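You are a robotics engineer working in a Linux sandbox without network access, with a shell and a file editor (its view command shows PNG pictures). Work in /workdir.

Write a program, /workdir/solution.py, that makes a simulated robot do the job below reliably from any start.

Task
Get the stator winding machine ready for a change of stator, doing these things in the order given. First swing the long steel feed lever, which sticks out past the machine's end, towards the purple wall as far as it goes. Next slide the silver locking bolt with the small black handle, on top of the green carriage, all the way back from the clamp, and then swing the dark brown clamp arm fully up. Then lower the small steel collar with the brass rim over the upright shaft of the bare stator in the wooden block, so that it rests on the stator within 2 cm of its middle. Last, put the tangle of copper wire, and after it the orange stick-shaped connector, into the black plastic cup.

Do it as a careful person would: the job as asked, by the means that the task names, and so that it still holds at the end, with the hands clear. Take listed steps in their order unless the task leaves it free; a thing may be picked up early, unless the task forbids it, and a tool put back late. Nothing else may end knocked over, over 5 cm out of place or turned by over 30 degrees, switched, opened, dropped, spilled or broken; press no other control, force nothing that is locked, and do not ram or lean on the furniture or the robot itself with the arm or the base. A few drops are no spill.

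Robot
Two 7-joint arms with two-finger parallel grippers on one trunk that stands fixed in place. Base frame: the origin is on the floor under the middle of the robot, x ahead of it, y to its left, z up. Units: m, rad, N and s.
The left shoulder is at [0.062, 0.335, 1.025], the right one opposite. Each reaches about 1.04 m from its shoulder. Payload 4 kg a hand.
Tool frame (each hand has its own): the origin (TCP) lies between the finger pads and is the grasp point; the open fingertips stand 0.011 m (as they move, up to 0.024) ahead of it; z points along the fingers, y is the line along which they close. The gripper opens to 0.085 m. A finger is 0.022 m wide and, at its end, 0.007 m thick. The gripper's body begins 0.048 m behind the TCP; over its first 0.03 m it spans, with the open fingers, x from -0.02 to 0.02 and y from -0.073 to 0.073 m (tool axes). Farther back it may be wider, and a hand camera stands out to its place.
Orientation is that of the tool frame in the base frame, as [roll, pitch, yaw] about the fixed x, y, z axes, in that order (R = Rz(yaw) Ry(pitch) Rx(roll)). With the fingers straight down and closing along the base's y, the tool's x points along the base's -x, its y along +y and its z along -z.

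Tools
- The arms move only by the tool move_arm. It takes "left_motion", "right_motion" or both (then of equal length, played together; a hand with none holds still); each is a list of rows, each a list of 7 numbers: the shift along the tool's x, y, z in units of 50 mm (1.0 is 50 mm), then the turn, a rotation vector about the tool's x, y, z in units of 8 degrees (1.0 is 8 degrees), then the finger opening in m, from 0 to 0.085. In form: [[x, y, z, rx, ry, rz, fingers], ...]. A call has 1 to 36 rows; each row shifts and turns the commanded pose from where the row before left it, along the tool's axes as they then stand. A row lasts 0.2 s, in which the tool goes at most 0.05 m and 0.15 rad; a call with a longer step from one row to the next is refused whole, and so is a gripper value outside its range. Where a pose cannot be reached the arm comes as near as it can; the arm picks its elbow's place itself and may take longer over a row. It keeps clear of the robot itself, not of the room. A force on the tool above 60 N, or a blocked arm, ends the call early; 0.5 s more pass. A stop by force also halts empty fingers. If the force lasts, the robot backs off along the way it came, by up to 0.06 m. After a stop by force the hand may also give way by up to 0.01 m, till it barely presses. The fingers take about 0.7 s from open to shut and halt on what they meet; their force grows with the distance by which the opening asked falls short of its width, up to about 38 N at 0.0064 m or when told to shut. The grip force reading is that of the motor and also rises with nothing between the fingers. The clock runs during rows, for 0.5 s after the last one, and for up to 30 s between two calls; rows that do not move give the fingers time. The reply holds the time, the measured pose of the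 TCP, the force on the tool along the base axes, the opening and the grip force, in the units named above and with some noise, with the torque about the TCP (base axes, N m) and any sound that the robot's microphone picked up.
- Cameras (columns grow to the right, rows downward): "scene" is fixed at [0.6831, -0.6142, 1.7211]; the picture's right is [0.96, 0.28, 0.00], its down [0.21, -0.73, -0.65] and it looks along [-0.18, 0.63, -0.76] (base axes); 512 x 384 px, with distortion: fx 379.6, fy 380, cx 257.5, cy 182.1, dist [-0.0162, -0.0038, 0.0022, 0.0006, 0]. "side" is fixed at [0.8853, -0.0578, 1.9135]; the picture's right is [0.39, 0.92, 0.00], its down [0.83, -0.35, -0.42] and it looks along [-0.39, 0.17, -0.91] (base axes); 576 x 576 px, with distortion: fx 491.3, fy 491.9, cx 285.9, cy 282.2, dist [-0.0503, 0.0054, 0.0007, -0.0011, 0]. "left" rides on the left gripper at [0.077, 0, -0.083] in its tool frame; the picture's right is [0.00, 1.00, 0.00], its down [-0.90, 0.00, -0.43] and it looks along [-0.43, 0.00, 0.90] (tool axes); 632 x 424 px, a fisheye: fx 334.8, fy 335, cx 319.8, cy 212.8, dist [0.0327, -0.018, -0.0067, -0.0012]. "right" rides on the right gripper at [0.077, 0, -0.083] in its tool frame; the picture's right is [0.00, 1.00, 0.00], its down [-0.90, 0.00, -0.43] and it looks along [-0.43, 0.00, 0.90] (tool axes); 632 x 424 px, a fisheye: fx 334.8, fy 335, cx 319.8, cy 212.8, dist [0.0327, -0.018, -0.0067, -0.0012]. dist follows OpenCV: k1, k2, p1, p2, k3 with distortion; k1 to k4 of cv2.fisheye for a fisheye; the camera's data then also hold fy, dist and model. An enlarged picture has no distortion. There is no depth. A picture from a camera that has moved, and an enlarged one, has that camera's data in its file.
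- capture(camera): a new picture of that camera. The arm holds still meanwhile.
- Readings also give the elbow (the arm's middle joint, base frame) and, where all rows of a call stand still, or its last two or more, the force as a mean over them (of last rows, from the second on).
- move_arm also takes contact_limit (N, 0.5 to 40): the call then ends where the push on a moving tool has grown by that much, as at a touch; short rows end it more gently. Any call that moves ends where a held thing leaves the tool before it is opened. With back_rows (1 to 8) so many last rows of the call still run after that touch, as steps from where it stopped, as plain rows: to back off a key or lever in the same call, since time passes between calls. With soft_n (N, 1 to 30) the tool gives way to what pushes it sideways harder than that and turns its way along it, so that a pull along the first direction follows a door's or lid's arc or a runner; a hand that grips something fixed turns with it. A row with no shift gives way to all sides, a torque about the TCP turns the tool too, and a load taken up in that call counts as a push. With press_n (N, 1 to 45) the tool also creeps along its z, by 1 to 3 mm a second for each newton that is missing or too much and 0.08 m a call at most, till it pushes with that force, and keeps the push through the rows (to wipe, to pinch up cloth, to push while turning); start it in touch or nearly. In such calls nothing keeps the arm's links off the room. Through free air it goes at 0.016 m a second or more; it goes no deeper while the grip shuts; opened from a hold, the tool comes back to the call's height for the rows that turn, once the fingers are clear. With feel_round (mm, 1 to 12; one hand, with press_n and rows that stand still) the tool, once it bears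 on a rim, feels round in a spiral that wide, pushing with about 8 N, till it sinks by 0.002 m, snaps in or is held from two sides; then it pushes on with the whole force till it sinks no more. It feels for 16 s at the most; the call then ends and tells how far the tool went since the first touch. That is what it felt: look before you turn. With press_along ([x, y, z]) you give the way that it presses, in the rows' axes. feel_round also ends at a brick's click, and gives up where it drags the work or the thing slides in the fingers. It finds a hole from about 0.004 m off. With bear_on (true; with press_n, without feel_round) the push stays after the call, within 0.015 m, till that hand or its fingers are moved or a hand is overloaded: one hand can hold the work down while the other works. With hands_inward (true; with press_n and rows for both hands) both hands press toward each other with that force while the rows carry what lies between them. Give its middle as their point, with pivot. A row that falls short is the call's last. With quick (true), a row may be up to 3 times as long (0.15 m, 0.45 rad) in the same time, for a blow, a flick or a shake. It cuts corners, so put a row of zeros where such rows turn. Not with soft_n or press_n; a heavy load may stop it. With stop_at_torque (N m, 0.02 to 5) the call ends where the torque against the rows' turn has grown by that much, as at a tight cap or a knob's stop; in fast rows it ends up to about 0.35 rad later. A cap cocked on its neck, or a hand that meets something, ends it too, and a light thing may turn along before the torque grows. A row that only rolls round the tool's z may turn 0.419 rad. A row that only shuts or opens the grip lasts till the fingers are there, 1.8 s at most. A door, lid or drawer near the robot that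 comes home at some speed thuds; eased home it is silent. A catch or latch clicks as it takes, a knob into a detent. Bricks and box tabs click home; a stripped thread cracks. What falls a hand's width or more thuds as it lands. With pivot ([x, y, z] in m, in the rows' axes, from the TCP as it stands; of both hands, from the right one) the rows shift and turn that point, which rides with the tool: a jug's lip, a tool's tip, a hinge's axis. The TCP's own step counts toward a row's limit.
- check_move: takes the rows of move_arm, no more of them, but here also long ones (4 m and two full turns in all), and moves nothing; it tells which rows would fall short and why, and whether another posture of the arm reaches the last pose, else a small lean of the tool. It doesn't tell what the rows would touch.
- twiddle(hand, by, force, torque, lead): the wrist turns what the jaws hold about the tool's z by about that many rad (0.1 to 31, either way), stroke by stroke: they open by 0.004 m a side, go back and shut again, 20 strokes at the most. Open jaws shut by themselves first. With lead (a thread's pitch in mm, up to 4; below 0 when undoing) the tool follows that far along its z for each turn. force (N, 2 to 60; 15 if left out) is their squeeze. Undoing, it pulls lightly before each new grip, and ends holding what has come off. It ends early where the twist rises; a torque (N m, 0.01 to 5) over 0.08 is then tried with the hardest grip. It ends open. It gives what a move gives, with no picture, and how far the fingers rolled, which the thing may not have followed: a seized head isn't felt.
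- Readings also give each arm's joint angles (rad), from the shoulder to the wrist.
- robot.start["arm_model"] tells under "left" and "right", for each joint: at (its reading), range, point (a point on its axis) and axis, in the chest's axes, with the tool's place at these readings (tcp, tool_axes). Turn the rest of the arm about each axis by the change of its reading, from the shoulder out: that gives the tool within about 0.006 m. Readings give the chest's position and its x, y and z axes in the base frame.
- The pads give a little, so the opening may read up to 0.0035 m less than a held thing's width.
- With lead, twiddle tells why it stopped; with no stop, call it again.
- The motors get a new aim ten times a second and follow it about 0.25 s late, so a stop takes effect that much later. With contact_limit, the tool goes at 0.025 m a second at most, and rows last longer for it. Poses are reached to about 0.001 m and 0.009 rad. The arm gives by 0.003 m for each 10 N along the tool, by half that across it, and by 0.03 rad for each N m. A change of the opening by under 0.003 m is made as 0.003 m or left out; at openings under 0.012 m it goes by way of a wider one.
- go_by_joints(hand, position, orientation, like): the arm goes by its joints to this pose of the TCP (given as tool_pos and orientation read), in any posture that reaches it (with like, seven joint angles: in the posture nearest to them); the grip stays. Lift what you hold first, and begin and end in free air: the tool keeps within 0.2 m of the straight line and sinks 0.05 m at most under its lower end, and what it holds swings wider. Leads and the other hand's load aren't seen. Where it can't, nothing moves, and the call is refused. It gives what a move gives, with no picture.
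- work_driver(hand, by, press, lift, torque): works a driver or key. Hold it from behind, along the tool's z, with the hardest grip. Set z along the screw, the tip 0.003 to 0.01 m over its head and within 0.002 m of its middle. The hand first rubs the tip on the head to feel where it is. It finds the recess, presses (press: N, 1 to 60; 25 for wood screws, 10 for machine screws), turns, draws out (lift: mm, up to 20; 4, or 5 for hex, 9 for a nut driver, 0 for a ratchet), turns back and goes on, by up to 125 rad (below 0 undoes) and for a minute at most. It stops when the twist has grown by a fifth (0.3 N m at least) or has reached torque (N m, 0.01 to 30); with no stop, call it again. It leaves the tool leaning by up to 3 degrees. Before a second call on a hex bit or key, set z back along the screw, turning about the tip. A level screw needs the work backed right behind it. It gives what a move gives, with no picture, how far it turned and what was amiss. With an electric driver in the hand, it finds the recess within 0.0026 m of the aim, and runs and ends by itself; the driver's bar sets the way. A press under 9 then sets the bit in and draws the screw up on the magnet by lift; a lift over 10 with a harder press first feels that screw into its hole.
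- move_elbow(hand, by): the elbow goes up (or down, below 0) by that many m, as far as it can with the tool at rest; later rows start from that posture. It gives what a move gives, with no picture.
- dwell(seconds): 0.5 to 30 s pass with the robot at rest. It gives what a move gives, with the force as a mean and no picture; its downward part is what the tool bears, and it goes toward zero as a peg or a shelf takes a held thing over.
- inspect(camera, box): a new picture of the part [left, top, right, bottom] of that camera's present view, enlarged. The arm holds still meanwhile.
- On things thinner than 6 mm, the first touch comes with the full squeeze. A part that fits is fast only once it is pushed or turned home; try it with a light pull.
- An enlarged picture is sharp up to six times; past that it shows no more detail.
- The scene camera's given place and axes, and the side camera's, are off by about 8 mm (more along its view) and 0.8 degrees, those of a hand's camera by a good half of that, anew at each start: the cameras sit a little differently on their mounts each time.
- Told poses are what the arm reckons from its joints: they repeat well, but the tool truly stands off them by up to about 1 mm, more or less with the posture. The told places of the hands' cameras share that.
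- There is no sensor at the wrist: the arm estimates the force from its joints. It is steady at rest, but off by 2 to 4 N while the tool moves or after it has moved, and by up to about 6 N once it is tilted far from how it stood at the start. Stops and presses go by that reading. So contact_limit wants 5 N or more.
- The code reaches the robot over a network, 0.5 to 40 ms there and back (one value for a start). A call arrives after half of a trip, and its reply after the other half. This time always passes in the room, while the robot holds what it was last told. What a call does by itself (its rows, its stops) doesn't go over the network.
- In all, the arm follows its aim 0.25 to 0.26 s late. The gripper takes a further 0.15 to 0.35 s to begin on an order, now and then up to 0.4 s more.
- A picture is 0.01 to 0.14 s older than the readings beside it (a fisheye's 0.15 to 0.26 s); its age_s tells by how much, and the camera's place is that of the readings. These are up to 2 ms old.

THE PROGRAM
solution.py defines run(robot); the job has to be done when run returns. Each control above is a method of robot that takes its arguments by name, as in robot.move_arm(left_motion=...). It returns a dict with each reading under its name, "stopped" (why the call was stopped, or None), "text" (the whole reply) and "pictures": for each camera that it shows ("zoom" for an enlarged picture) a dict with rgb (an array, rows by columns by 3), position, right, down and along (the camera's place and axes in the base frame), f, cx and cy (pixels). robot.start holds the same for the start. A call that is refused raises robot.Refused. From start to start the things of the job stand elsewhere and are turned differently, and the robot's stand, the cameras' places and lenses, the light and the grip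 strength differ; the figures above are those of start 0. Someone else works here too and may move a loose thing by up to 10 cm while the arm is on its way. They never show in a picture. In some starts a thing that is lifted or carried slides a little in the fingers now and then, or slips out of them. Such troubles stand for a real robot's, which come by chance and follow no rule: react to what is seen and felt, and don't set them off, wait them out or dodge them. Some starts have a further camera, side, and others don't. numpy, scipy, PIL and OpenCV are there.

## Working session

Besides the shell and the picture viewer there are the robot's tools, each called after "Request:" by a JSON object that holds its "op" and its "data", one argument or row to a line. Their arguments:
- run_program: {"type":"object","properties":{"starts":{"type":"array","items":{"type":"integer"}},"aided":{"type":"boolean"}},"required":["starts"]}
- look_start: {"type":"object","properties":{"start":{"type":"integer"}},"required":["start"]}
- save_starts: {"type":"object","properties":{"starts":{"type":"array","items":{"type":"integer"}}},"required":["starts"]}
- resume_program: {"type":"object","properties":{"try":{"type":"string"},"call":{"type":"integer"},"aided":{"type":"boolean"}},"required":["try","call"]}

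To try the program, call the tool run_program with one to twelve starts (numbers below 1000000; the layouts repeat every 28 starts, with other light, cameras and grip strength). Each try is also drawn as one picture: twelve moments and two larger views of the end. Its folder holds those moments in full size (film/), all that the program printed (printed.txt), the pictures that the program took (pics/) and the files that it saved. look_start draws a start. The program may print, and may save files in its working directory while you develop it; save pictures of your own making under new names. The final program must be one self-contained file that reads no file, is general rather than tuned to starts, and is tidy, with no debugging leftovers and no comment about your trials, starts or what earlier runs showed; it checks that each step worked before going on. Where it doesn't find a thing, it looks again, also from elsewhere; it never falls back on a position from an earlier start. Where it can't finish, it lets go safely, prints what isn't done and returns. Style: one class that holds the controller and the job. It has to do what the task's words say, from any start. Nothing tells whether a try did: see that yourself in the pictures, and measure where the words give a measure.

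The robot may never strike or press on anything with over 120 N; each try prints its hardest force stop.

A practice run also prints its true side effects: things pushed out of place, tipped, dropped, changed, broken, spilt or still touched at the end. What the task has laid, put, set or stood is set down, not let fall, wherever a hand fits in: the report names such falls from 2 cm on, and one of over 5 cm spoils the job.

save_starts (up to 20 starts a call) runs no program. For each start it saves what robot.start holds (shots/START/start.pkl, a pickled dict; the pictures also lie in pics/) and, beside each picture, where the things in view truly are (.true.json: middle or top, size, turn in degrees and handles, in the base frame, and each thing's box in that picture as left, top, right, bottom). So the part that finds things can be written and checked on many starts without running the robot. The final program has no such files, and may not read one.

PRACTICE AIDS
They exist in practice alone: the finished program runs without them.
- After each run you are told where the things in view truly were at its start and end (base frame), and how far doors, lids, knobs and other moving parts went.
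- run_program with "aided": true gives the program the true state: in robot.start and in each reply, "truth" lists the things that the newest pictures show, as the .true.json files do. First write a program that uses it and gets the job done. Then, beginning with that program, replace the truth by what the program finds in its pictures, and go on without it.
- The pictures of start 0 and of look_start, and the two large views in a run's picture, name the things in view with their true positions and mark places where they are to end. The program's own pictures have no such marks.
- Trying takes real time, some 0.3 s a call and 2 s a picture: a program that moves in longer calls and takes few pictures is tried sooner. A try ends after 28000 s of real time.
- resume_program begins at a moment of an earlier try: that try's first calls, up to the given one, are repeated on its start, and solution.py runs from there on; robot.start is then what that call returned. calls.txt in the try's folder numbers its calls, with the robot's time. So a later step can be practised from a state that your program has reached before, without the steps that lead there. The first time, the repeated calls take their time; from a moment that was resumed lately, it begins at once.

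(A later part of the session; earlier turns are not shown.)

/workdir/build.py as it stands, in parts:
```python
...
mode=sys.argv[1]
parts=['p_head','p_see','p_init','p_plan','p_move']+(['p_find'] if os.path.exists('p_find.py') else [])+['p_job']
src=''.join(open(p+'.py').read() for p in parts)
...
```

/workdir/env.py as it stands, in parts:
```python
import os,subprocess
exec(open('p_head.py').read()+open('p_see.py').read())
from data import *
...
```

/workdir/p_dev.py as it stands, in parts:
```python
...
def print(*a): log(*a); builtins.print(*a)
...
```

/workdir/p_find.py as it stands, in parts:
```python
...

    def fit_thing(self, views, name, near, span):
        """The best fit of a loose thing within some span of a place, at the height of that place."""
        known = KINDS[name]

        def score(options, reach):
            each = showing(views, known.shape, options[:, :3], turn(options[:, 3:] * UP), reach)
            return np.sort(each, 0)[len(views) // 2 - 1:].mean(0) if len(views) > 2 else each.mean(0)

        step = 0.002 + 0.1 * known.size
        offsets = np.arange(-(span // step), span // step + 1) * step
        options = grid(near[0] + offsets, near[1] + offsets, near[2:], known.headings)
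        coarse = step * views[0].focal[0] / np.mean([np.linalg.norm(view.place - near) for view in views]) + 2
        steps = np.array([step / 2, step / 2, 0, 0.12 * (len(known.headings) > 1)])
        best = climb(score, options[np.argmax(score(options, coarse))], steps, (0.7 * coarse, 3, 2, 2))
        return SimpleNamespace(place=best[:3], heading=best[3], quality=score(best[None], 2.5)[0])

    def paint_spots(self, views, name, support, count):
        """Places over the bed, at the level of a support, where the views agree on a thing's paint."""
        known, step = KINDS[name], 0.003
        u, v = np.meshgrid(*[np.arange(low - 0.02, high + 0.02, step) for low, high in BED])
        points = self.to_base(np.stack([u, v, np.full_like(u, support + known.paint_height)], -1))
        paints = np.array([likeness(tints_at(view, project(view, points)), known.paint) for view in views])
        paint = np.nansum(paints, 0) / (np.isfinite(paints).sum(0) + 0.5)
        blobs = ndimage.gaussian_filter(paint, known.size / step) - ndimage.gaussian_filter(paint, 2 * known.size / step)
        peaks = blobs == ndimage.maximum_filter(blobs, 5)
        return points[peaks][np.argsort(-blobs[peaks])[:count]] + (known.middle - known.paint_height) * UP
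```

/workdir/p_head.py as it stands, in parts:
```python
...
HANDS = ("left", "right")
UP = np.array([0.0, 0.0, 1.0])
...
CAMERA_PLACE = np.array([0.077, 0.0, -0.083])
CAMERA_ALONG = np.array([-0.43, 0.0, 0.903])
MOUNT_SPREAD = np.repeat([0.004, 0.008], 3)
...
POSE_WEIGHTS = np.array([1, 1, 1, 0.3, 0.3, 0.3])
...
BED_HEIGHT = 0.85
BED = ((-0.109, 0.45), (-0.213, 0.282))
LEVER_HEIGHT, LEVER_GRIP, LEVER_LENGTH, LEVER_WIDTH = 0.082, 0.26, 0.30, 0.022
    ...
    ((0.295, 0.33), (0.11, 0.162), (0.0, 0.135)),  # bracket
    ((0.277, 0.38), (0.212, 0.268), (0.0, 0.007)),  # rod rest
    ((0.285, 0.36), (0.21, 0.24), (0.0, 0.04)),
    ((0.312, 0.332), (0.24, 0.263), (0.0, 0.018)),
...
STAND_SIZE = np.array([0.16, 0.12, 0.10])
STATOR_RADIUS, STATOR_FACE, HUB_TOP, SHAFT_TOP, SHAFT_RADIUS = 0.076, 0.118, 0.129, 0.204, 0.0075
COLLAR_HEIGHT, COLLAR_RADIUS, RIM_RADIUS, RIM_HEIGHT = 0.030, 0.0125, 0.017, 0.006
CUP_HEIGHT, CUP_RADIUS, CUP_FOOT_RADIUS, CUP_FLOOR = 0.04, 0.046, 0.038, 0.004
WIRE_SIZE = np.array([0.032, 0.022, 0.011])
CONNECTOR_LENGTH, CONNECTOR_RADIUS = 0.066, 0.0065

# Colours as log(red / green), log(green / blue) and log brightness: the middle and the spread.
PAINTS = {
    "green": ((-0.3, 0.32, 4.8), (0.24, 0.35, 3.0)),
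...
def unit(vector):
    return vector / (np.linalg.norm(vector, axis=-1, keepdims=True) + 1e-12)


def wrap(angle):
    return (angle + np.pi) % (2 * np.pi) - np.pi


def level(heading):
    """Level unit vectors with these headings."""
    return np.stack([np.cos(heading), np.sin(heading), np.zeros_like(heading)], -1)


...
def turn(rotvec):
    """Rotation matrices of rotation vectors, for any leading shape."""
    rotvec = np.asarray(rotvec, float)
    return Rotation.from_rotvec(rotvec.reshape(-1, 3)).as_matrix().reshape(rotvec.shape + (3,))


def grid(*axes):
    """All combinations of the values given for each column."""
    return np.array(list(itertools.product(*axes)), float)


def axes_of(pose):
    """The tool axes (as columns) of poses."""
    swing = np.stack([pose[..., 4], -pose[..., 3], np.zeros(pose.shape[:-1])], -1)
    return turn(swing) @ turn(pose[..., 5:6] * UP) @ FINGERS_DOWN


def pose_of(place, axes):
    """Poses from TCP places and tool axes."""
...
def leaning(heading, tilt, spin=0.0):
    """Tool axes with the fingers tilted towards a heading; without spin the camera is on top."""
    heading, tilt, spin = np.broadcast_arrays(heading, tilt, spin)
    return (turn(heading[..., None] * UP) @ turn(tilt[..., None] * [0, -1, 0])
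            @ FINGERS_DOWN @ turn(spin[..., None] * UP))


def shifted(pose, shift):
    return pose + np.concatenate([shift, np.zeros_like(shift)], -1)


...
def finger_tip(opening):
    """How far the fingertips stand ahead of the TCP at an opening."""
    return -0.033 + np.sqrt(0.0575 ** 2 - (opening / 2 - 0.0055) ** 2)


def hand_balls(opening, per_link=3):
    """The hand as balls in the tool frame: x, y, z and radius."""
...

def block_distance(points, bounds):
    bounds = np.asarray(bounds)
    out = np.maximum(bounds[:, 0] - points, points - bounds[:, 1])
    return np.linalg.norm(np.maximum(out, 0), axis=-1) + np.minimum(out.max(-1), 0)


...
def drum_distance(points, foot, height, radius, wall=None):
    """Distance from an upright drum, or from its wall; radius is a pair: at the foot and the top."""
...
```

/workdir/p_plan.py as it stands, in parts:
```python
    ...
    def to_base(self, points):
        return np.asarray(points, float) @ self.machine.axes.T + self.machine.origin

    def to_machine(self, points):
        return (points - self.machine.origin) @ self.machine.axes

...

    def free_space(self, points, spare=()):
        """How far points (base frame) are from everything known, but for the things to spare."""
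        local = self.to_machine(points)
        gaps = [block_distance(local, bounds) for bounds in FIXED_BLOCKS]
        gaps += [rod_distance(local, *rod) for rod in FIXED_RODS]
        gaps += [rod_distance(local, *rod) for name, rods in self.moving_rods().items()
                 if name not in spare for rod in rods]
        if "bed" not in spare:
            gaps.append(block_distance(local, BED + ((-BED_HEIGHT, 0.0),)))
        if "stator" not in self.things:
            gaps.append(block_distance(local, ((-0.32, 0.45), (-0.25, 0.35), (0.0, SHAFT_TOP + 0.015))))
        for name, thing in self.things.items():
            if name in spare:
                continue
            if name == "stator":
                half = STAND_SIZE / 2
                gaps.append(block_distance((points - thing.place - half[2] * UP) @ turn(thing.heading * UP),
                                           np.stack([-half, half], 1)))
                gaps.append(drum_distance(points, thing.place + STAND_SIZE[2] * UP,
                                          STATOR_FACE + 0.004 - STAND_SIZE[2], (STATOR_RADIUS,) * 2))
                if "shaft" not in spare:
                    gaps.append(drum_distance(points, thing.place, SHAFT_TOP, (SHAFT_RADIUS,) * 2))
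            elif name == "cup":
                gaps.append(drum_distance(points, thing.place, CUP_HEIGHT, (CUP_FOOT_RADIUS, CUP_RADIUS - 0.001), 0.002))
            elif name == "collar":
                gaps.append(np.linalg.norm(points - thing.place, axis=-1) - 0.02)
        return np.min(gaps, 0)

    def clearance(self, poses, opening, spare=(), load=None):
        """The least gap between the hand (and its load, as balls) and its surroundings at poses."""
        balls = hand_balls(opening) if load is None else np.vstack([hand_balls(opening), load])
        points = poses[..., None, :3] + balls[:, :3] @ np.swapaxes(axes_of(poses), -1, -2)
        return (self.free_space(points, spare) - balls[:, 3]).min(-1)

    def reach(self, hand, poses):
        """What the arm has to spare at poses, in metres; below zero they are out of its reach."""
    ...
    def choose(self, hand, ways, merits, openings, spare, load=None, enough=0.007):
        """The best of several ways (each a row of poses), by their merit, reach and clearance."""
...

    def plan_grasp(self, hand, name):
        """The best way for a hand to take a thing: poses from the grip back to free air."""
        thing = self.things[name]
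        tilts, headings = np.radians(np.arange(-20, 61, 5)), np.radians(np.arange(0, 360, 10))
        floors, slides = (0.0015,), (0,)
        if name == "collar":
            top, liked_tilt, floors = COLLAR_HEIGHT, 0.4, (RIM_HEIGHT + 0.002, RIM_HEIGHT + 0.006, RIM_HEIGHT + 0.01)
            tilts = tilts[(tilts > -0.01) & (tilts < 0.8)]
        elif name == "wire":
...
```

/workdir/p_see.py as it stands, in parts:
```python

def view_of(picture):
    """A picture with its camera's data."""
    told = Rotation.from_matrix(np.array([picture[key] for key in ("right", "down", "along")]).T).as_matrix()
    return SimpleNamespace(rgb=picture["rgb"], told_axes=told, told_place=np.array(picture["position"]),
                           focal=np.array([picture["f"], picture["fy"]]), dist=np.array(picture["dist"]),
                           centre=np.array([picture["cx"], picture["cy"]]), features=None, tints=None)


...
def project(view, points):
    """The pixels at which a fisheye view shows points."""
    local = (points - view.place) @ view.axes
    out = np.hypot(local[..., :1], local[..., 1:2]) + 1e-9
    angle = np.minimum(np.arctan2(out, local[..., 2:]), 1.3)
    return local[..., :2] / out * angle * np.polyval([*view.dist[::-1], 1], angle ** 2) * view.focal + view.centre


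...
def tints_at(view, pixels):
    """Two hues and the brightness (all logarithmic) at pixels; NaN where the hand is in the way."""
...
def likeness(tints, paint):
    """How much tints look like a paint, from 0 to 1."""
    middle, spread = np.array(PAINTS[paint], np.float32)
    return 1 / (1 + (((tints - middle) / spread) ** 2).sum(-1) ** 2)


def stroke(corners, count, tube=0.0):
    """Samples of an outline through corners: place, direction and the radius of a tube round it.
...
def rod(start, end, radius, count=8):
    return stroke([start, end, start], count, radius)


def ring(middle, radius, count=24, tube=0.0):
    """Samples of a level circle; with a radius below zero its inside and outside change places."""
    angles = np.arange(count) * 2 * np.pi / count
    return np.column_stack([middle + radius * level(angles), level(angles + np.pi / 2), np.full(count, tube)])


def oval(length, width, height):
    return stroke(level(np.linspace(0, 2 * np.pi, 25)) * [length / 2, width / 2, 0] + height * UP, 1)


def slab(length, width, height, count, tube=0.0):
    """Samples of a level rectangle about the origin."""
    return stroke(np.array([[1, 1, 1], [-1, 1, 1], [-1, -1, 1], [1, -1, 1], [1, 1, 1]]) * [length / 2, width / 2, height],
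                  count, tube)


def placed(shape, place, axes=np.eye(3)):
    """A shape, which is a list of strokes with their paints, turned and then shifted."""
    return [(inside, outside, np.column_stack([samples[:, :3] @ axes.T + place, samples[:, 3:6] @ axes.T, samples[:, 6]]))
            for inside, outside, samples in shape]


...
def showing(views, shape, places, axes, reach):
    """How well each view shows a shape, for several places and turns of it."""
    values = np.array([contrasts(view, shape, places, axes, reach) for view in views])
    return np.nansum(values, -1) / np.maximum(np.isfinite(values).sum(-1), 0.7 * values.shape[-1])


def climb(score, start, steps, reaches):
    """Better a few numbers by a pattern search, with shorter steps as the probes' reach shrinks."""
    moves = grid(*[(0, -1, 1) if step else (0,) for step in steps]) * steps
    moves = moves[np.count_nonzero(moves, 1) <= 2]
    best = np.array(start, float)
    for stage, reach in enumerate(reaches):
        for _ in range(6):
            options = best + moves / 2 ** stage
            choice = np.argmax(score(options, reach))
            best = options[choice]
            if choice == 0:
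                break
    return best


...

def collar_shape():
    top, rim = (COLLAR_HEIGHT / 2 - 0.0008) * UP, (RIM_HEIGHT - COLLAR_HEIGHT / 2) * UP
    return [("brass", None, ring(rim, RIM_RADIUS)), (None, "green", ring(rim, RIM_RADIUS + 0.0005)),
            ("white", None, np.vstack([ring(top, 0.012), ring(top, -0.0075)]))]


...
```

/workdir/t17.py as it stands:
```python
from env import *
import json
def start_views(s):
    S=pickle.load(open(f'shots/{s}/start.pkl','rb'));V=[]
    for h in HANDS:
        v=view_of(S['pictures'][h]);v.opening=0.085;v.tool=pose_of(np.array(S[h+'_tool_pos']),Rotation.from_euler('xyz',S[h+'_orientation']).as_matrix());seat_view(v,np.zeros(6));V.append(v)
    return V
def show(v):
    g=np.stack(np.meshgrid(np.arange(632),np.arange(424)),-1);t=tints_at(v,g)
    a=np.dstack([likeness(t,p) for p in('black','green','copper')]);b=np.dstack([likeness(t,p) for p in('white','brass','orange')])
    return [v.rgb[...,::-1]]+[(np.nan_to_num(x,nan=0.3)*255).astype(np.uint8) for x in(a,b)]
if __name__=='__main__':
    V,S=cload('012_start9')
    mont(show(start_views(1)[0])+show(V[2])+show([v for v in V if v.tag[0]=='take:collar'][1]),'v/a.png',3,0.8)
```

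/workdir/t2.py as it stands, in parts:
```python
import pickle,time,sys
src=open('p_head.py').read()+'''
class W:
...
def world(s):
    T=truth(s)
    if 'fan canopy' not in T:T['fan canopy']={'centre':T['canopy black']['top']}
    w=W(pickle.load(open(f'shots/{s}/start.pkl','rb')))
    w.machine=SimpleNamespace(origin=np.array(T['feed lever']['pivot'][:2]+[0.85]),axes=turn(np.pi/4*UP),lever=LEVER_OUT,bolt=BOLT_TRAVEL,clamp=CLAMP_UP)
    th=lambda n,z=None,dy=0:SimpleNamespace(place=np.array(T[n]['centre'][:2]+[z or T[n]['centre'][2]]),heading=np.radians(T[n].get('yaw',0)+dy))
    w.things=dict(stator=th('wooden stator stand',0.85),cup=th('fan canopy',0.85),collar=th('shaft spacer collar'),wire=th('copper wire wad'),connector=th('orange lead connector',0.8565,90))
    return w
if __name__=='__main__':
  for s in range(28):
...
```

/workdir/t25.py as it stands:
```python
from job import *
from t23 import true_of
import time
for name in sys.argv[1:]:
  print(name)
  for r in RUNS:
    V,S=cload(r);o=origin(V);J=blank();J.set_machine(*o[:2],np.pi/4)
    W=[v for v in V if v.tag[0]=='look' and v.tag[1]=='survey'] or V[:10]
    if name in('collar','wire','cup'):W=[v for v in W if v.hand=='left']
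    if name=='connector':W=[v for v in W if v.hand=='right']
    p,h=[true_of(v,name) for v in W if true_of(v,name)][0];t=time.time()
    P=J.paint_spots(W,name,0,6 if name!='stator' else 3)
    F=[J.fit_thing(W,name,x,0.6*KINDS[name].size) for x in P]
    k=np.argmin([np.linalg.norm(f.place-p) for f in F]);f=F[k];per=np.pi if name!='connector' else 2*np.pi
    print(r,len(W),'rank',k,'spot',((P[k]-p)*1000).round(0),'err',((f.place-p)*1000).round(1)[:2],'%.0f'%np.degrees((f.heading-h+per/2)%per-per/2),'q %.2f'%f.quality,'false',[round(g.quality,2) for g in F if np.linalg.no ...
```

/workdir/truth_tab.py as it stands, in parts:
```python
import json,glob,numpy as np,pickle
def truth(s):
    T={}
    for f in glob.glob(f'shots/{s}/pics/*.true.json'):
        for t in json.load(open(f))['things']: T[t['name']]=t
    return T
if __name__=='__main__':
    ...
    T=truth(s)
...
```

```bash
cd /workdir && cp p_plan.py p_plan_old.py && cp p_job.py p_job_old.py && cp p_move.py p_move_old.py && python3 - <<'E'
import re
s=open('p_head.py').read()
s=s.replace('CAMERA_ALONG = np.array([-0.43, 0.0, 0.903])','CLEAR_SIGHT = np.array([-0.28, 0.0, 0.96])')
s=s.replace('BED = ((-0.109, 0.45), (-0.213, 0.282))','BED = ((-0.11, 0.45), (-0.213, 0.281))')
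s=s.replace("    ((0.277, 0.38), (0.212, 0.268), (0.0, 0.007)),  # rod rest\n    ((0.285, 0.36), (0.21, 0.24), (0.0, 0.04)),","    ((0.275, 0.38), (0.2, 0.268), (0.0, 0.007)),  # rod rest\n    ((0.281, 0.36), (0.21, 0.241), (0.0, 0.04)),")
s=s.replace('''
# Colours as''','''
# Ways out of a grip, as steps back along the hand's heading and up.
RETREATS = np.array([[(0, 0), (0, 15), (0, 30), (0, 50), (0, 80)],
                     [(0, 0), (0, 15), (0, 30), (8, 50), (20, 80)],
                     [(0, 0), (6, 15), (12, 30), (20, 50), (32, 80)],
                     [(0, 0), (12, 8), (26, 16), (42, 32), (60, 60)],
                     [(0, 0), (15, 3), (36, 6), (62, 10), (88, 30)]]) / 1000

# Colours as''')
open('p_head.py','w').write(s)

s=open('p_see.py').read()
i=s.index('def collar_shape')
s=s[:i]+'''def collar_shape(outside):
    top, rim = (COLLAR_HEIGHT / 2 - 0.0008) * UP, (RIM_HEIGHT - COLLAR_HEIGHT / 2) * UP
    return [("brass", None, ring(rim, RIM_RADIUS, 32)), (None, outside, ring(rim, RIM_RADIUS + 0.0003, 32)),
            ("white", None, np.vstack([ring(top, 0.012, 32), ring(top, -0.0075, 32)]))]


def shaft_shape():
    return [(None, None, np.vstack([ring(0 * UP, SHAFT_RADIUS), ring(0 * UP, 0.004)]))]


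def stator_shape():
    liners = (STATOR_FACE + 0.002) * UP
    return [("brown", None, ring(STATOR_FACE * UP, STATOR_RADIUS, 40)),
            ("white", None, np.vstack([ring(liners, 0.0538, 37), ring(liners, -0.0348, 37)])),
            *placed(shaft_shape(), SHAFT_TOP * UP)]


def stand_shape():
    edges = np.vstack([slab(*STAND_SIZE, 10), slab(*STAND_SIZE[:2], 0, 6)])
    return [(None, None, edges), (None, "green", edges)]


def cup_shape():
    rim = ring(CUP_HEIGHT * UP, CUP_RADIUS + 0.0007, 36)
    return [("black", None, rim), (None, "green", rim)]


def wire_shape():
    inner, outer = oval(0.0244, 0.0164, 0.002), oval(0.0296, 0.019, 0.0015)
    return placed([("copper", None, np.vstack([inner, outer])), (None, None, outer)], 0, turn(-0.4 * UP))


def connector_shape():
    ends = [stroke([[x, -y, 0], [x, y, 0]], 4) for x, y in ((0.0275, 0.005), (-0.0275, -0.005))]
    return [("orange", None, np.vstack([rod([-0.026, 0, 0], [0.026, 0, 0], 0.006, 12), *ends]))]


def tip_shape():
    tip = rod([-0.037, 0, 0], [-0.029, 0, 0], 0.0035, 6)
    return [("black", None, tip), (None, None, tip)]


def kind(shape, paint, paint_height, size, enough, middle=0.0, headings=(0,), detail=None, turns=(0,)):
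    """What is known of a loose thing: its outline, its paint and how high and how large that shows, the
    least fit that convinces, the height of its middle, the headings to try, and a detail that settles them."""
    return SimpleNamespace(shape=shape, paint=paint, paint_height=paint_height, size=size, enough=enough,
                           middle=middle, headings=np.radians(headings), detail=detail, turns=np.radians(turns))


KINDS = {
    "stator": kind(stator_shape(), "brown", STATOR_FACE, 0.04, 0.25, detail=stand_shape(), turns=range(180)),
    "cup": kind(cup_shape(), "black", 0.03, 0.025, 0.25),
    "collar": kind(collar_shape("green"), "brass", RIM_HEIGHT, 0.011, 0.28, COLLAR_HEIGHT / 2),
    "wire": kind(wire_shape(), "copper", 0.007, 0.007, 0.5, WIRE_SIZE[2] / 2, range(0, 180, 20)),
    "connector": kind(connector_shape(), "orange", CONNECTOR_RADIUS, 0.009, 0.27, CONNECTOR_RADIUS,
                      range(0, 180, 15), tip_shape(), (0, 180)),
}
'''
open('p_see.py','w').write(s)

s=open('p_find.py').read()
i=s.index('    def fit_thing')
s=s[:i]+'''    def fit_thing(self, views, name, near, span):
        """The best fit of a loose thing within some span of a place, at the height of that place."""
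        known = KINDS[name]

        def score(options, reach, shape=known.shape):
            return better_half(showing(views, shape, options[:, :3], turn(options[:, 3:] * UP), reach))

        step = 0.002 + 0.1 * known.size
        offsets = np.arange(-(span // step), span // step + 1) * step
        options = grid(near[0] + offsets, near[1] + offsets, near[2:], known.headings)
        coarse = step * views[0].focal[0] / np.mean([np.linalg.norm(view.place - near) for view in views]) + 2
        steps = np.array([step / 2, step / 2, 0, 0.12 * (len(known.headings) > 1)])
        best = climb(score, options[np.argmax(score(options, coarse))], steps, (0.7 * coarse, 3, 2, 2))
        options = best + known.turns[:, None] * [0, 0, 0, 1]
        heading = options[np.argmax(score(options, 2, known.detail)), 3] if known.detail else best[3]
        return SimpleNamespace(place=best[:3], heading=heading, quality=score(best[None], 0.5 * coarse)[0])

    def paint_spots(self, views, name, support, count):
        """Places over the bed, at the level of a support, where the views agree on a thing's paint."""
        known, step = KINDS[name], 0.003
        u, v = np.meshgrid(*[np.arange(low - 0.02, high + 0.02, step) for low, high in BED])
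        points = self.to_base(np.stack([u, v, np.full_like(u, support + known.paint_height)], -1))
        paints = np.nan_to_num([likeness(tints_at(view, project(view, points)), known.paint) for view in views])
        paint = (paints.mean(0) + better_half(paints)) / 2
        blobs = ndimage.gaussian_filter(paint, known.size / step) - ndimage.gaussian_filter(paint, 2 * known.size / step)
        peaks = blobs == ndimage.maximum_filter(blobs, 5)
        return points[peaks][np.argsort(-blobs[peaks])[:count]] + (known.middle - known.paint_height) * UP
'''
open('p_find.py','w').write(s)
s=open('p_see.py').read()
s=s.replace('''def climb(''','''def better_half(values):
    """The mean over the better half of the views (two at least), as a thing may be hidden in the others."""
    return np.sort(values, 0)[-max(2, len(values) // 2):].mean(0)


def climb(''')
open('p_see.py','w').write(s)
E
sed -i 's/round(g.quality,2)/round(float(g.quality),2)/; s/0.6\*KINDS/0.8*KINDS/' t25.py
python3 - <<'E'
s=open('/workdir/t25.py').read()
s=s.replace("t=time.time()\n","t=time.time()\n    if name=='connector':p=p+0.005*level(h)\n")
s=s.replace("[round(float(g.quality),2) for g in F if np.linalg.norm(g.place-p)>0.02]","sorted([(round(float(g.quality),2),(J.to_machine(g.place)[:2]*1000).round().tolist()) for g in F if np.linalg.norm(g.place-p)>0.02])[-1:]")
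open('/workdir/t25.py','w').write(s)
E
python3 t25.py stator wire connector collar
```

```text
stator
009 10 rank 0 spot [15. -2.  0.] err [ 0.  -0.1] 0 q 0.48 false [(0.12, [215.0, 294.0])] 2.5s
010_start1 10 rank 0 spot [20.  3.  0.] err [-0.7  1.1] 0 q 0.49 false [(0.23, [148.0, -107.0])] 1.9s
010_start3 10 rank 0 spot [19.  6.  0.] err [0.4 0.7] 0 q 0.52 false [(0.19, [191.0, -106.0])] 1.6s
010_start4 10 rank 0 spot [19. -3.  0.] err [-0.6  0.4] 0 q 0.49 false [(0.16, [104.0, 254.0])] 1.9s
010_start5 10 rank 0 spot [15. -2.  0.] err [-0.7  0.2] 0 q 0.45 false [(0.11, [269.0, 310.0])] 1.8s
010_start6 10 rank 0 spot [11. -6.  0.] err [-0.3 -0.5] 0 q 0.48 false [(0.2, [159.0, -98.0])] 1.6s
010_start7 10 rank 0 spot [22.  5.  0.] err [-0.5  1.2] 0 q 0.48 false [(0.21, [153.0, -101.0])] 1.6s
012_start8 10 rank 0 spot [20.  8.  0.] err [0.3 0.5] 0 q 0.52 false [(0.09, [243.0, 285.0])] 1.8s
012_start9 10 rank 0 spot [18. -4.  0.] err [ 0.4 -0.3] 0 q 0.50 false [(0.1, [211.0, 306.0])] 1.7s
012_start10 10 rank 0 spot [14. -3.  0.] err [-0.6 -0. ] 0 q 0.46 false [(0.13, [224.0, 306.0])] 1.8s
wire
009 5 rank 0 spot [ 1. -2.  1.] err [ 0.3 -2.9] 2 q 0.67 false [(0.53, [-101.0, 66.0])] 0.8s
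010_start1 5 rank 0 spot [-1. -1.  1.] err [ 0.9 -1.1] -8 q 0.61 false [(0.37, [-98.0, 68.0])] 0.8s
010_start3 5 rank 0 spot [ 1. -2.  1.] err [ 0.  -1.1] -1 q 0.70 false [(0.36, [18.0, 25.0])] 0.8s
010_start4 5 rank 0 spot [ 1. -0.  1.] err [ 1.  -1.2] -1 q 0.75 false [(0.32, [42.0, 265.0])] 0.8s
010_start5 5 rank 0 spot [ 2. -1.  1.] err [ 0.2 -0.1] 1 q 0.77 false [(0.38, [-68.0, 66.0])] 0.8s
010_start6 5 rank 0 spot [ 0. -1.  1.] err [ 0.8 -0.6] 1 q 0.69 false [(0.32, [-21.0, -64.0])] 0.8s
010_start7 5 rank 0 spot [-1. -3.  1.] err [-1.3 -1.1] 8 q 0.66 false [(0.53, [-99.0, 68.0])] 0.8s
012_start8 5 rank 0 spot [-2. -0.  1.] err [-2.   0.1] 4 q 0.72 false [(0.35, [-50.0, 253.0])] 0.8s
012_start9 5 rank 0 spot [ 1. -1.  1.] err [0.5 0.5] -0 q 0.73 false [(0.33, [-17.0, -64.0])] 1.0s
012_start10 5 rank 0 spot [-0. -2.  1.] err [-0.3 -1.7] -6 q 0.74 false [(0.31, [68.0, 266.0])] 0.8s
connector
009 5 rank 1 spot [-6. -6.  0.] err [-0.3  0.3] 0 q 0.87 false [(0.1, [406.0, 287.0])] 0.6s
010_start1 5 rank 0 spot [9. 9. 0.] err [-0.5  1. ] 0 q 0.94 false [(0.14, [293.0, 315.0])] 0.6s
010_start3 5 rank 0 spot [6. 3. 0.] err [-0.2 -1.2] 0 q 0.89 false [(0.23, [332.0, 282.0])] 0.8s
010_start4 5 rank 0 spot [6. 7. 0.] err [-1.1 -1.3] 0 q 0.92 false [(0.2, [404.0, 291.0])] 0.7s
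010_start5 5 rank 0 spot [6. 7. 0.] err [-1.3 -0.8] 1 q 0.95 false [(0.17, [317.0, 295.0])] 0.6s
010_start6 5 rank 1 spot [-4. -8.  0.] err [ 0.  -1.6] 1 q 0.96 false [(0.3, [410.0, 287.0])] 0.8s
010_start7 5 rank 0 spot [6. 7. 0.] err [-0.2  1.2] 1 q 0.81 false [(0.12, [279.0, 305.0])] 0.6s
012_start8 5 rank 0 spot [9. 9. 0.] err [1.  0.1] 0 q 0.82 false [(0.11, [317.0, 309.0])] 0.6s
012_start9 5 rank 0 spot [6. 8. 0.] err [ 0.1 -0.5] 0 q 0.91 false [(0.14, [289.0, 310.0])] 0.6s
012_start10 5 rank 0 spot [6. 8. 0.] err [-1.7 -0.3] 0 q 0.96 false [(0.15, [288.0, 302.0])] 0.6s
collar
009 5 rank 2 spot [-6. -4.  0.] err [-0.4 -0.2] 45 q 0.62 false [(0.13, [-58.0, 249.0])] 0.6s
010_start1 5 rank 2 spot [-8.  6.  0.] err [0.7 2. ] 45 q 0.75 false [(0.13, [234.0, 251.0])] 0.9s
010_start3 5 rank 0 spot [-4.  3.  0.] err [-0.   0.1] 61 q 0.76 false [(0.17, [61.0, 156.0])] 0.7s
010_start4 5 rank 0 spot [-6. -1.  0.] err [0.8 1.2] 45 q 0.66 false [(0.16, [431.0, -110.0])] 0.6s
010_start5 5 rank 0 spot [-7. -2.  0.] err [-0.2  0.3] 45 q 0.70 false [(0.14, [69.0, 253.0])] 0.6s
010_start6 5 rank 0 spot [-9. -4.  0.] err [-1.6 -1.7] 45 q 0.65 false [(0.18, [251.0, 259.0])] 0.5s
010_start7 5 rank 2 spot [-7. -1.  0.] err [0.3 1.4] 45 q 0.71 false [(0.14, [66.0, 252.0])] 0.5s
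012_start8 5 rank 1 spot [-5.  1.  0.] err [ 0.5 -0.4] 45 q 0.75 false [(0.17, [431.0, -111.0])] 0.5s
012_start9 5 rank 0 spot [-5.  0.  0.] err [0.9 1. ] 45 q 0.75 false [(0.17, [433.0, -109.0])] 0.5s
012_start10 5 rank 0 spot [-6.  4.  0.] err [-0.7  0.8] 24 q 0.76 false [(0.15, [261.0, 252.0])] 0.8s
```

```bash
cd /workdir && python3 - <<'E'
s=open('p_see.py').read()
s=s.replace('STATOR_FACE, 0.04, 0.25,','STATOR_FACE, 0.04, 0.3,').replace('RIM_HEIGHT, 0.011, 0.28,','RIM_HEIGHT, 0.011, 0.3,').replace('0.007, 0.007, 0.5,','0.007, 0.007, 0.47,').replace('CONNECTOR_RADIUS, 0.009, 0.27,','CONNECTOR_RADIUS, 0.009, 0.42,')
s=s.replace('''def view_of(picture):
    """A picture with its camera's data."""''','''def view_of(picture, tool, opening):
    """A hand camera's picture with the camera's data, and the hand's pose and opening."""''').replace("features=None, tints=None)","tool=tool, opening=opening,\n                           features=None, tints=None)")
open('p_see.py','w').write(s)

s=open('p_plan.py').read()
s=s.replace('''    def free_space(self, points, spare=()):
        """How far points (base frame) are from everything known, but for the things to spare."""''','''    def free_space(self, points, spare=(), sink=0.0):
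        """How far points (base frame) are from everything known, but for the things to spare.
        The bed is taken to lie lower by sink."""''')
s=s.replace('''        if "bed" not in spare:
            gaps.append(block_distance(local, BED + ((-BED_HEIGHT, 0.0),)))''','''        gaps.append(block_distance(local, BED + ((-BED_HEIGHT, 0.0),)) + sink)''')
s=s.replace('''                if "shaft" not in spare:
                    gaps.append(drum_distance(points, thing.place, SHAFT_TOP, (SHAFT_RADIUS,) * 2))''','''                gaps.append(drum_distance(points, thing.place, SHAFT_TOP, (SHAFT_RADIUS,) * 2))''')
s=s.replace('''            elif name == "collar":
                gaps.append(np.linalg.norm(points - thing.place, axis=-1) - 0.02)
''','''            elif name == "collar":
                gaps.append(drum_distance(points, thing.place - COLLAR_HEIGHT / 2 * UP, COLLAR_HEIGHT,
                                          (RIM_RADIUS, COLLAR_RADIUS)))
''')
s=s.replace('''        return (self.free_space(points, spare) - balls[:, 3]).min(-1)
''','''        may_touch = (balls[:, 3] < 0.005) | (np.arange(len(balls)) >= len(hand_balls(opening)))
        return (self.free_space(points, spare, 0.007 * may_touch) - balls[:, 3]).min(-1)

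    def in_sight(self, cameras, points):
        """Whether nothing known hides points from cameras (cameras by points)."""
        probes = points[:, None] + unit(cameras[:, None] - points)[:, :, None] * np.geomspace(0.022, 0.22, 11)[:, None]
        return (self.free_space(probes) > 0.002).all(-1)
''')
i=s.index('    def plan_grasp')
s=s[:i]+'''    def body_of(self, name):
        """A small loose thing as three balls (base frame): x, y, z and radius."""
        thing = self.things[name]
        along, radius = BODIES[name]
        way = UP if name == "collar" else level(thing.heading)
        return np.column_stack([thing.place + np.outer(along, way), np.full(3, radius)])

    def room_of(self, name, shifts):
        """The gap between a small loose thing and all but the bed, if it were shifted."""
        body = self.body_of(name)
        return (self.free_space(body[:, :3] + shifts[..., None, :], (name,), 1.0) - body[:, 3]).min(-1)

    def plan_grasp(self, hand, name, shunned):
        """The best way for a hand to take a thing: poses from the grip back to free air."""
        thing, top = self.things[name], 2 * KINDS[name].middle
        tilts, floors, slides = np.arange(-20, 76, 5), (0.0015,), (0,)
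        if name == "collar":
            liked_tilt, tilts, headings = 0.62, tilts[tilts >= 0], np.arange(0, 360, 10)
            floors = RIM_HEIGHT + np.array([0.002, 0.006, 0.01])
        elif name == "wire":
            liked_tilt, headings = 0.15, grid((0, 90, 180, 270), (0, -10, 10, -20, 20)).sum(1)
        else:
            liked_tilt, headings = 0.2, grid((0, 180), (0, -8, 8)).sum(1)
            slides = (0, 0.008, -0.008, -0.016, -0.022)
        heading, tilt, floor, slide, retreat = grid(thing.heading + np.radians(headings), np.radians(tilts),
                                                    floors, slides, range(len(RETREATS))).T
        askew = np.abs(np.sin(heading - thing.heading)) * (name != "collar")
        width = {"collar": 2 * COLLAR_RADIUS + askew, "connector": 2 * CONNECTOR_RADIUS + 0.022 * askew,
                 "wire": WIRE_SIZE[0] * askew + WIRE_SIZE[1] * np.sqrt(1 - askew ** 2)}[name]
        axes = leaning(heading, tilt)
        places = (thing.place - top / 2 * UP + pad_stance(axes, width.min(), floor, top)
                  + (slide * np.cos(heading - thing.heading))[:, None] * level(thing.heading))
        shifts = retreating(heading, retreat)
        room = self.room_of(name, shifts)
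        scrape = np.maximum(np.minimum(room[:, :1], 0.006) - room, 0).max(1)
        merits = (-0.006 * np.abs(tilt - liked_tilt) - 0.4 * (width - width.min()) - 0.15 * np.abs(slide)
                  - 0.0004 * retreat - 0.4 * (floor - min(floors)) - 2 * scrape)
        ways = shifted(pose_of(places, axes)[:, None], shifts)
        for pose in shunned:
            merits -= 0.008 * (np.linalg.norm((ways[:, 0] - pose) * POSE_WEIGHTS, axis=1) < 0.05)
        plan = self.choose(hand, ways, merits, np.round((width + 0.011) / 0.002) * 0.002, (name,))
        if plan:
            plan.pull = None
        return plan

    def plan_drag(self, hand, name):
        """The best way for a hand's shut fingers to draw a flat thing over the bed to where there is more room."""
        thing, top = self.things[name], 2 * KINDS[name].middle
        angle, length = grid(np.radians(np.arange(0, 360, 15)), (0, 0.012, 0.02, 0.03, 0.045, 0.06, 0.08)).T
        pulls = length[:, None] * level(angle)
        on_the_way = self.room_of(name, pulls[:, None] * np.linspace(0, 1, 9)[:, None])
        room = self.room_of(name, pulls[:, None] + np.outer([0, 0.025, 0.05, 0.08], UP)).min(1)
        inside = -block_distance(self.to_machine(thing.place + pulls), BED + ((-1, 1),))
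        gains = np.minimum(room, 0.02) - min(room[0], 0.02) - 0.1 * length
        gains[(on_the_way.min(1) < min(on_the_way[0, 0], 0.002) - 0.001) | (inside < min(inside[0], 0.02))] = 0
        picks = [k for k in np.argsort(-gains)[:4] if gains[k] > 0.002]
        if not picks:
            return None
        pick, heading, tilt, slide, retreat = grid(picks, thing.heading + np.radians(np.arange(0, 360, 15)),
                                                   np.radians(np.arange(0, 76, 15)),
                                                   (0, -0.018, 0.018) if name == "connector" else (0,), (0, 2, 3, 4)).T
        axes, pull = leaning(heading, tilt), pulls[pick.astype(int), None]
        places = (thing.place - top / 2 * UP + pad_stance(axes, 0, np.full(len(axes), top), top + 0.001)
                  + slide[:, None] * level(thing.heading))
        shifts = np.hstack([pull * [[1], [0.5]], pull + 0.01 * UP, retreating(heading, retreat)])
        merits = 0.3 * gains[pick.astype(int)] - 0.004 * tilt - 0.1 * np.abs(slide) - 0.0004 * retreat
        plan = self.choose(hand, shifted(pose_of(places, axes)[:, None], shifts), merits, 0.0, (name,))
        if plan:
            plan.pull, plan.way = plan.way[0, :3] - plan.way[3, :3], plan.way[3:]
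        return plan

    def plan_seat(self):
        """The best way to bring the held collar down the shaft: poses from its seat to over the shaft."""
        held = self.held
        axes = turn(np.radians(np.arange(0, 360, 10))[:, None] * UP) @ held.axes
        seats = pose_of(self.things["stator"].place + (HUB_TOP + COLLAR_HEIGHT / 2) * UP - axes @ held.centre, axes)
        ways = shifted(seats[:, None], np.outer([0, 0.03, 0.06, SHAFT_TOP - HUB_TOP + 0.02], UP))
        room = np.min([self.reach(held.hand, shifted(ways[:, -1], step * level(ways[:, -1, 5]))) for step in (-0.03, 0.03)], 0)
        return self.choose(held.hand, ways, 0.15 * np.minimum(room, 0.02), 0.04, ())

    def plan_drop(self):
        """The best way to lay the held thing in the cup: poses from the cup's floor to over its rim."""
        held, cup = self.held, self.things["cup"].place
        long = held.name == "connector"
        spots = np.vstack([np.zeros(3), (0.005 if long else 0.012) * level(np.arange(6) * np.pi / 3)])
        yaw, pitch, roll, spot = grid(np.radians(np.arange(0, 360, 15)), np.radians(np.arange(-48, 49, 12)),
                                      np.radians([0, -15, 15]), range(len(spots))).T
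        way = held.axes[:, 1]
        axes = turn(yaw[:, None] * UP) @ turn(pitch[:, None] * way) @ turn(roll[:, None] * np.cross(UP, way)) @ held.axes
        balls = np.vstack([held.balls, hand_balls(held.width + 0.01)[:12]])
        lowest = ((balls[:, :3] @ np.swapaxes(axes, 1, 2))[..., 2] - balls[:, 3]).min(1)
        middle = axes @ held.balls[1, :3]
        places = cup + spots[spot.astype(int)] - middle * [1, 1, 0]
        places[:, 2] += CUP_FLOOR + long * WIRE_SIZE[2] + 0.002 - lowest
        fall = (places + middle)[:, 2] - cup[2] - CUP_FLOOR
        ways = shifted(pose_of(places, axes)[:, None], np.outer([0, 0.02, 0.045, 0.07], UP))
        merits = -0.2 * fall - 0.001 * (np.abs(roll) + np.abs(pitch)) - 0.0003 * (spot > 0)
        return self.choose(held.hand, ways, merits, held.width + 0.01, (), held.balls)
'''
open('p_plan.py','w').write(s)

s=open('p_head.py').read()
s=s.replace('''CONNECTOR_LENGTH, CONNECTOR_RADIUS = 0.066, 0.0065
''','''CONNECTOR_RADIUS = 0.0065
BODIES = {  # three balls in a row about the middle that the cameras find: their places, and their radius
    "collar": ((-0.001, 0, 0.002), 0.016),
    "wire": ((-0.009, 0, 0.009), 0.007),
    "connector": ((-0.033, -0.005, 0.022), CONNECTOR_RADIUS),
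}
''')
s=s.replace('''def block_distance(''','''def pad_stance(axes, width, floor, top):
    """Where the TCP stands, from a point on a support, if the pads come down to a floor over the
    support and what lies of them under a thing's top is centred on the point."""
    pad = grid(np.linspace(-0.011, 0.011, 12), (0,), finger_tip(width) - np.linspace(0, 0.037, 19)) @ np.swapaxes(axes, 1, 2)
    rise = floor - pad[..., 2].min(1)
    touching = (pad[..., 2] + rise[:, None] < top)[..., None]
    return rise[:, None] * UP - (pad * touching).sum(1) / touching.sum(1) * [1, 1, 0]


def retreating(headings, choices):
    """The shifts along the chosen ways out of a grip."""
    steps = RETREATS[choices.astype(int)]
    return steps[..., 1:] * UP - steps[..., :1] * level(headings)[:, None]


def block_distance(''')
open('p_head.py','w').write(s)
E
sed -i "s/v=view_of(S\['pictures'\]\[h\]);/v=view_of(S['pictures'][h],None,None);/" t17.py
python3 - <<'E'
s=open('/workdir/t2.py').read()
s=s.replace("src=open('p_head.py').read()+","src=open('p_head.py').read()+open('p_see.py').read()+")
i=s.index("if __name__")
s=s[:i].replace("    return w\n","    w.things['connector'].place+=0.005*level(w.things['connector'].heading);w.held=None\n    return w\n")+'''def desc(g):
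    p=g.way[0];return f"{g.hand[0]} h{wrap(p[5]-np.pi/4)*57.3:.0f} t{np.linalg.norm(p[3:5])*57.3:.0f} g{g.gap*1e3:.0f} m{g.merit*1e3:.0f}"
def hold(w,name,g):
    p=g.way[0];A=axes_of(p);b=w.body_of(name);b[:,:3]=(b[:,:3]-p[:3])@A
    w.held=SimpleNamespace(hand=g.hand,name=name,width=g.opening-0.011,axes=A,centre=(w.things[name].place-p[:3])@A,balls=b);del w.things[name]
def best(P):return max([p for p in P if p],key=lambda p:p.merit,default=None)
def story(w,name):
    out=''
    for _ in range(3):
        g=best(w.plan_grasp(h,name,[]) for h in HANDS);out+=f' | {name[:4]} '+(desc(g) if g else 'NONE')
        if name=='collar' or (g and g.merit>0.002):break
        d=best(w.plan_drag(h,name) for h in HANDS)
        if not d:out+=' nodrag';break
        out+=f' DRAG {desc(d)} {(d.pull@w.machine.axes*1000)[:2].round()}';w.things[name].place=w.things[name].place+d.pull
    if g:
        hold(w,name,g);D=w.plan_seat() if name=='collar' else w.plan_drop();out+=' -> '+(desc(D) if D else 'NONE')
    return out
if __name__=='__main__':
  for s in range(28):
    w=world(s);t=time.time()
    print(s,*[story(w,n) for n in('collar','wire','connector')],'%.1fs'%(time.time()-t),flush=True)
'''
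open('/workdir/t2.py','w').write(s)
E
cd /workdir; python3 t2.py
```

```text
0  | coll l h-70 t20 g7 m8 -> l h-80 t20 g7 m14  | wire l h-30 t5 g7 m7 -> l h-60 t5 g7 m9  | conn r h0 t20 g7 m6 -> r h0 t8 g7 m5 3.9s
1  | coll l h-60 t35 g7 m11 -> l h-80 t35 g7 m14  | wire l h-97 t20 g7 m6 -> l h-82 t20 g7 m9  | conn r h0 t30 g7 m6 -> r h0 t18 g7 m5 3.5s
2  | coll l h-70 t30 g7 m7 -> l h-80 t30 g7 m14  | wire NONE DRAG l h-90 t0 g7 m11 [-19.   5.] | wire l h-90 t10 g7 m10 -> l h-30 t10 g7 m9  | conn r h0 t20 g7 m6 -> r h-12 t25 g4 m3 5.4s
3  | coll l h-116 t30 g7 m10 -> l h-96 t30 g7 m14  | wire l h-90 t10 g7 m10 -> l h-105 t10 g7 m9  | conn r h0 t20 g7 m6 -> r h0 t8 g7 m5 4.3s
4  | coll l h-70 t30 g7 m7 -> l h-80 t30 g7 m14  | wire l h18 t10 g7 m5 -> l h-102 t10 g7 m9  | conn r h0 t20 g7 m6 -> r h19 t16 g7 m5 4.0s
5  | coll l h-70 t30 g7 m7 -> l h-70 t30 g7 m14  | wire NONE DRAG l h-30 t15 g7 m12 [-30.  -0.] | wire l h-90 t25 g3 m5 -> l h-105 t25 g7 m8  | conn r h0 t20 g7 m6 -> r h-12 t25 g4 m-1 5.8s
6  | coll l h-70 t30 g7 m7 -> l h-80 t30 g7 m14  | wire l h-65 t15 g1 m-2 DRAG l h-40 t0 g7 m13 [-10.   6.] | wire l h-85 t15 g7 m6 -> l h-55 t3 g7 m9  | conn r h0 t20 g7 m6 -> r h19 t16 g7 m4 5.7s
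7  | coll l h-70 t30 g7 m7 -> l h-80 t30 g7 m14  | wire l h-150 t10 g7 m10 -> l h-30 t10 g7 m9  | conn r h0 t20 g7 m6 -> r h19 t16 g7 m5 4.7s
8  | coll l h-70 t35 g5 m6 -> l h-80 t35 g7 m14  | wire l h-32 t10 g7 m10 -> l h-32 t10 g7 m9  | conn r h0 t30 g7 m6 -> r h-15 t18 g7 m5 4.5s
9  | coll l h-70 t30 g7 m7 -> l h-70 t30 g7 m14  | wire NONE DRAG l h-45 t0 g7 m12 [-10.   6.] | wire l h-90 t10 g4 m7 -> l h-30 t10 g7 m9  | conn r h0 t20 g7 m6 -> r h3 t25 g0 m-3 6.9s
10  | coll l h-119 t25 g7 m9 -> l h-69 t25 g7 m14  | wire NONE DRAG l h-30 t15 g7 m11 [-30.  -0.] | wire l h-90 t25 g3 m5 -> l h-105 t25 g7 m8  | conn r h0 t20 g7 m6 -> r h3 t25 g0 m-2 7.3s
11  | coll l h-70 t30 g7 m7 -> l h-90 t30 g7 m14  | wire NONE DRAG l h30 t15 g7 m11 [-19.   5.] | wire l h-90 t10 g7 m10 -> l h-30 t10 g7 m9  | conn r h0 t20 g7 m6 -> r h0 t8 g7 m5 6.7s
12  | coll l h-70 t30 g7 m7 -> l h-110 t30 g7 m14  | wire l h-72 t10 g4 m6 -> l h-27 t10 g7 m9  | conn r h0 t20 g7 m6 -> r h19 t16 g7 m3 5.2s
13  | coll l h-121 t35 g6 m10 -> l h-61 t35 g7 m14  | wire NONE DRAG l h-45 t0 g7 m12 [-30.  -0.] | wire l h-90 t20 g3 m6 -> l h-105 t20 g7 m9  | conn r h0 t20 g7 m6 -> r h19 t16 g7 m4 5.5s
14  | coll l h-70 t30 g7 m7 -> l h-40 t30 g7 m13  | wire l h-90 t10 g2 m6 -> l h-30 t10 g7 m9  | conn r h0 t20 g7 m6 -> r h19 t16 g7 m4 5.0s
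15  | coll l h-70 t30 g7 m7 -> l h-100 t30 g7 m14  | wire l h-12 t5 g7 m4 -> l h-42 t5 g7 m9  | conn r h0 t20 g7 m6 -> NONE 5.0s
16  | coll l h-129 t25 g6 m8 -> l h-69 t25 g7 m14  | wire l h-17 t5 g6 m5 -> l h-47 t5 g7 m9  | conn r h0 t20 g7 m6 -> NONE 5.4s
17  | coll l h-70 t30 g7 m7 -> l h-80 t30 g7 m14  | wire l h-90 t10 g7 m10 -> l h-105 t10 g7 m9  | conn r h0 t20 g7 m6 -> r h-15 t8 g7 m5 4.4s
18  | coll l h-70 t30 g7 m7 -> l h-70 t30 g7 m14  | wire l h-90 t10 g1 m5 -> l h-105 t10 g7 m9  | conn r h0 t20 g7 m6 -> r h0 t8 g7 m5 5.2s
19  | coll l h-70 t15 g7 m9 -> l h-80 t15 g7 m14  | wire l h29 t10 g7 m10 -> l h-31 t10 g7 m9  | conn r h0 t20 g7 m6 -> r h0 t8 g7 m6 4.5s
20  | coll l h-139 t15 g7 m8 -> l h-79 t15 g7 m14  | wire l h-51 t15 g7 m7 -> l h-21 t15 g7 m9  | conn r h0 t20 g7 m6 -> r h19 t16 g7 m4 5.1s
21  | coll l h-70 t30 g7 m7 -> l h-70 t30 g7 m14  | wire l h25 t5 g7 m8 -> l h-50 t5 g7 m9  | conn r h0 t20 g7 m6 -> r h0 t8 g7 m5 4.4s
22  | coll l h-70 t30 g7 m7 -> l h-80 t30 g7 m14  | wire NONE DRAG l h-105 t0 g6 m12 [-10.   6.] | wire l h-70 t20 g1 m-0 nodrag -> l h-40 t8 g7 m8  | conn r h0 t20 g7 m6 -> r h19 t16 g7 m3 5.8s
23  | coll l h-70 t30 g7 m7 -> l h-80 t30 g7 m14  | wire l h-90 t10 g0 m3 -> l h-30 t10 g7 m9  | conn r h0 t20 g7 m6 -> r h19 t16 g7 m4 4.5s
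24  | coll l h-99 t30 g7 m10 -> l h-79 t30 g7 m14  | wire l h2 t10 g7 m10 -> l h-28 t10 g7 m9  | conn r h0 t20 g7 m6 -> r h19 t16 g7 m5 3.7s
25  | coll l h-70 t20 g7 m7 -> l h-80 t20 g7 m14  | wire l h-63 t5 g5 m7 -> l h-63 t5 g7 m9  | conn r h0 t20 g7 m6 -> r h0 t8 g7 m5 4.3s
26  | coll l h-77 t35 g7 m11 -> l h-37 t35 g7 m13  | wire l h-70 t10 g5 m9 -> l h-40 t10 g7 m9  | conn r h0 t20 g7 m6 -> r h0 t8 g7 m6 3.6s
27  | coll l h-70 t30 g7 m7 -> l h-70 t30 g7 m14  | wire l h-156 t10 g5 m8 -> l h-36 t10 g7 m9  | conn r h0 t20 g7 m6 -> r h-12 t25 g4 m-1 5.0s
```

```bash
cd /workdir && python3 - <<'E'
s=open('p_plan.py').read()
s=s.replace('''        room = self.room_of(name, pulls[:, None] + np.outer([0, 0.025, 0.05, 0.08], UP)).min(1)
''','''        width = WIRE_SIZE[1] if name == "wire" else top
        axes = leaning(*grid((thing.heading, thing.heading + np.pi), (0.1, 0.4)).T)
        grips = pose_of(foot + pad_stance(axes, width, np.full(4, 0.0015), top), axes)
        grips = shifted(grips, pulls[:, None])
        room = np.where(self.reach(hand, grips) > 0, self.clearance(grips, width + 0.011, (name,)), -1).max(1)
''')
s=s.replace('''        angle, length = grid(np.radians(np.arange(0, 360, 15)), (0, 0.012''','''        foot = thing.place - top / 2 * UP
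        angle, length = grid(np.radians(np.arange(0, 360, 15)), (0, 0.012''')
s=s.replace("gains = np.minimum(room, 0.02) - min(room[0], 0.02) - 0.1 * length","gains = np.clip(room, -0.02, 0.008) - np.clip(room[0], -0.02, 0.008) - 0.03 * length")
s=s.replace('''(thing.place - top / 2 * UP + pad_stance(axes, 0, np.full(len(axes), top), top + 0.001)
                  + slide[:, None] * level(thing.heading))''','''foot + pad_stance(axes, 0, np.full(len(axes), top), top + 0.001) + slide[:, None] * level(thing.heading)''')
s=s.replace("merits = 0.3 * gains[","merits = gains[")
open('p_plan.py','w').write(s)
E
sed -i 's/g.merit>0.002)/g.merit>0.002 and g.gap>0.003)/' t2.py
cat > t27.py <<'E'
from t2 import *
w=world(15);del w.things['collar'],w.things['wire']
g=w.plan_grasp('right','connector',[]);hold(w,'connector',g)
def ch(hand,ways,merits,op,spare,load=None):
    r=w.reach(hand,ways).min(1);print((r>0).sum(),len(r));W=ways[r>0]
    G=np.array([w.clearance(W[:,k],op,spare,load) for k in range(4)]);k=np.argsort(-G.min(0))[:5]
    print(G[:,k].T,W[k,0],w.to_machine(w.things['cup'].place),w.to_machine(w.things['stator'].place),load)
    balls=np.vstack([hand_balls(op),load]);P=W[k[0],0,:3]+balls[:,:3]@axes_of(W[k[0],0]).T;d=w.free_space(P)-balls[:,3];i=np.argsort(d)[:6];print(np.c_[balls[i],d[i],w.to_machine(P[i])])
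w.choose=ch;w.plan_drop()
E
python3 t27.py
```

```text
833 4536
[[-0.     0.007  0.026  0.034]
 [-0.001  0.01   0.023  0.031]
 [-0.002  0.005  0.016  0.028]
 [-0.003  0.008  0.025  0.032]
 [-0.003  0.007  0.018  0.028]] [[ 0.613  0.219  0.896  0.427  0.072  0.832]
 [ 0.608  0.219  0.896  0.427  0.072  0.832]
 [ 0.606  0.23   0.896  0.606 -0.106  0.281]
 [ 0.615  0.215  0.896  0.427  0.072  0.832]
 [ 0.613  0.22   0.895  0.302  0.175  0.524]] [0.156 0.23  0.   ] [0.006 0.204 0.   ] [[-0.013 -0.     0.019  0.006]
 [ 0.014 -0.     0.028  0.006]
 [ 0.039 -0.     0.037  0.006]]
[[ 0.     0.    -0.11   0.043 -0.     0.101  0.263  0.146]
 [ 0.039 -0.     0.037  0.006  0.003  0.188  0.231  0.025]
 [-0.007 -0.018 -0.001  0.006  0.004  0.132  0.253  0.04 ]
 [-0.007 -0.018 -0.011  0.006  0.004  0.128  0.256  0.049]
 [-0.013 -0.019 -0.02   0.007  0.008  0.119  0.259  0.055]
 [-0.007 -0.015  0.004  0.004  0.009  0.133  0.25   0.036]]
```

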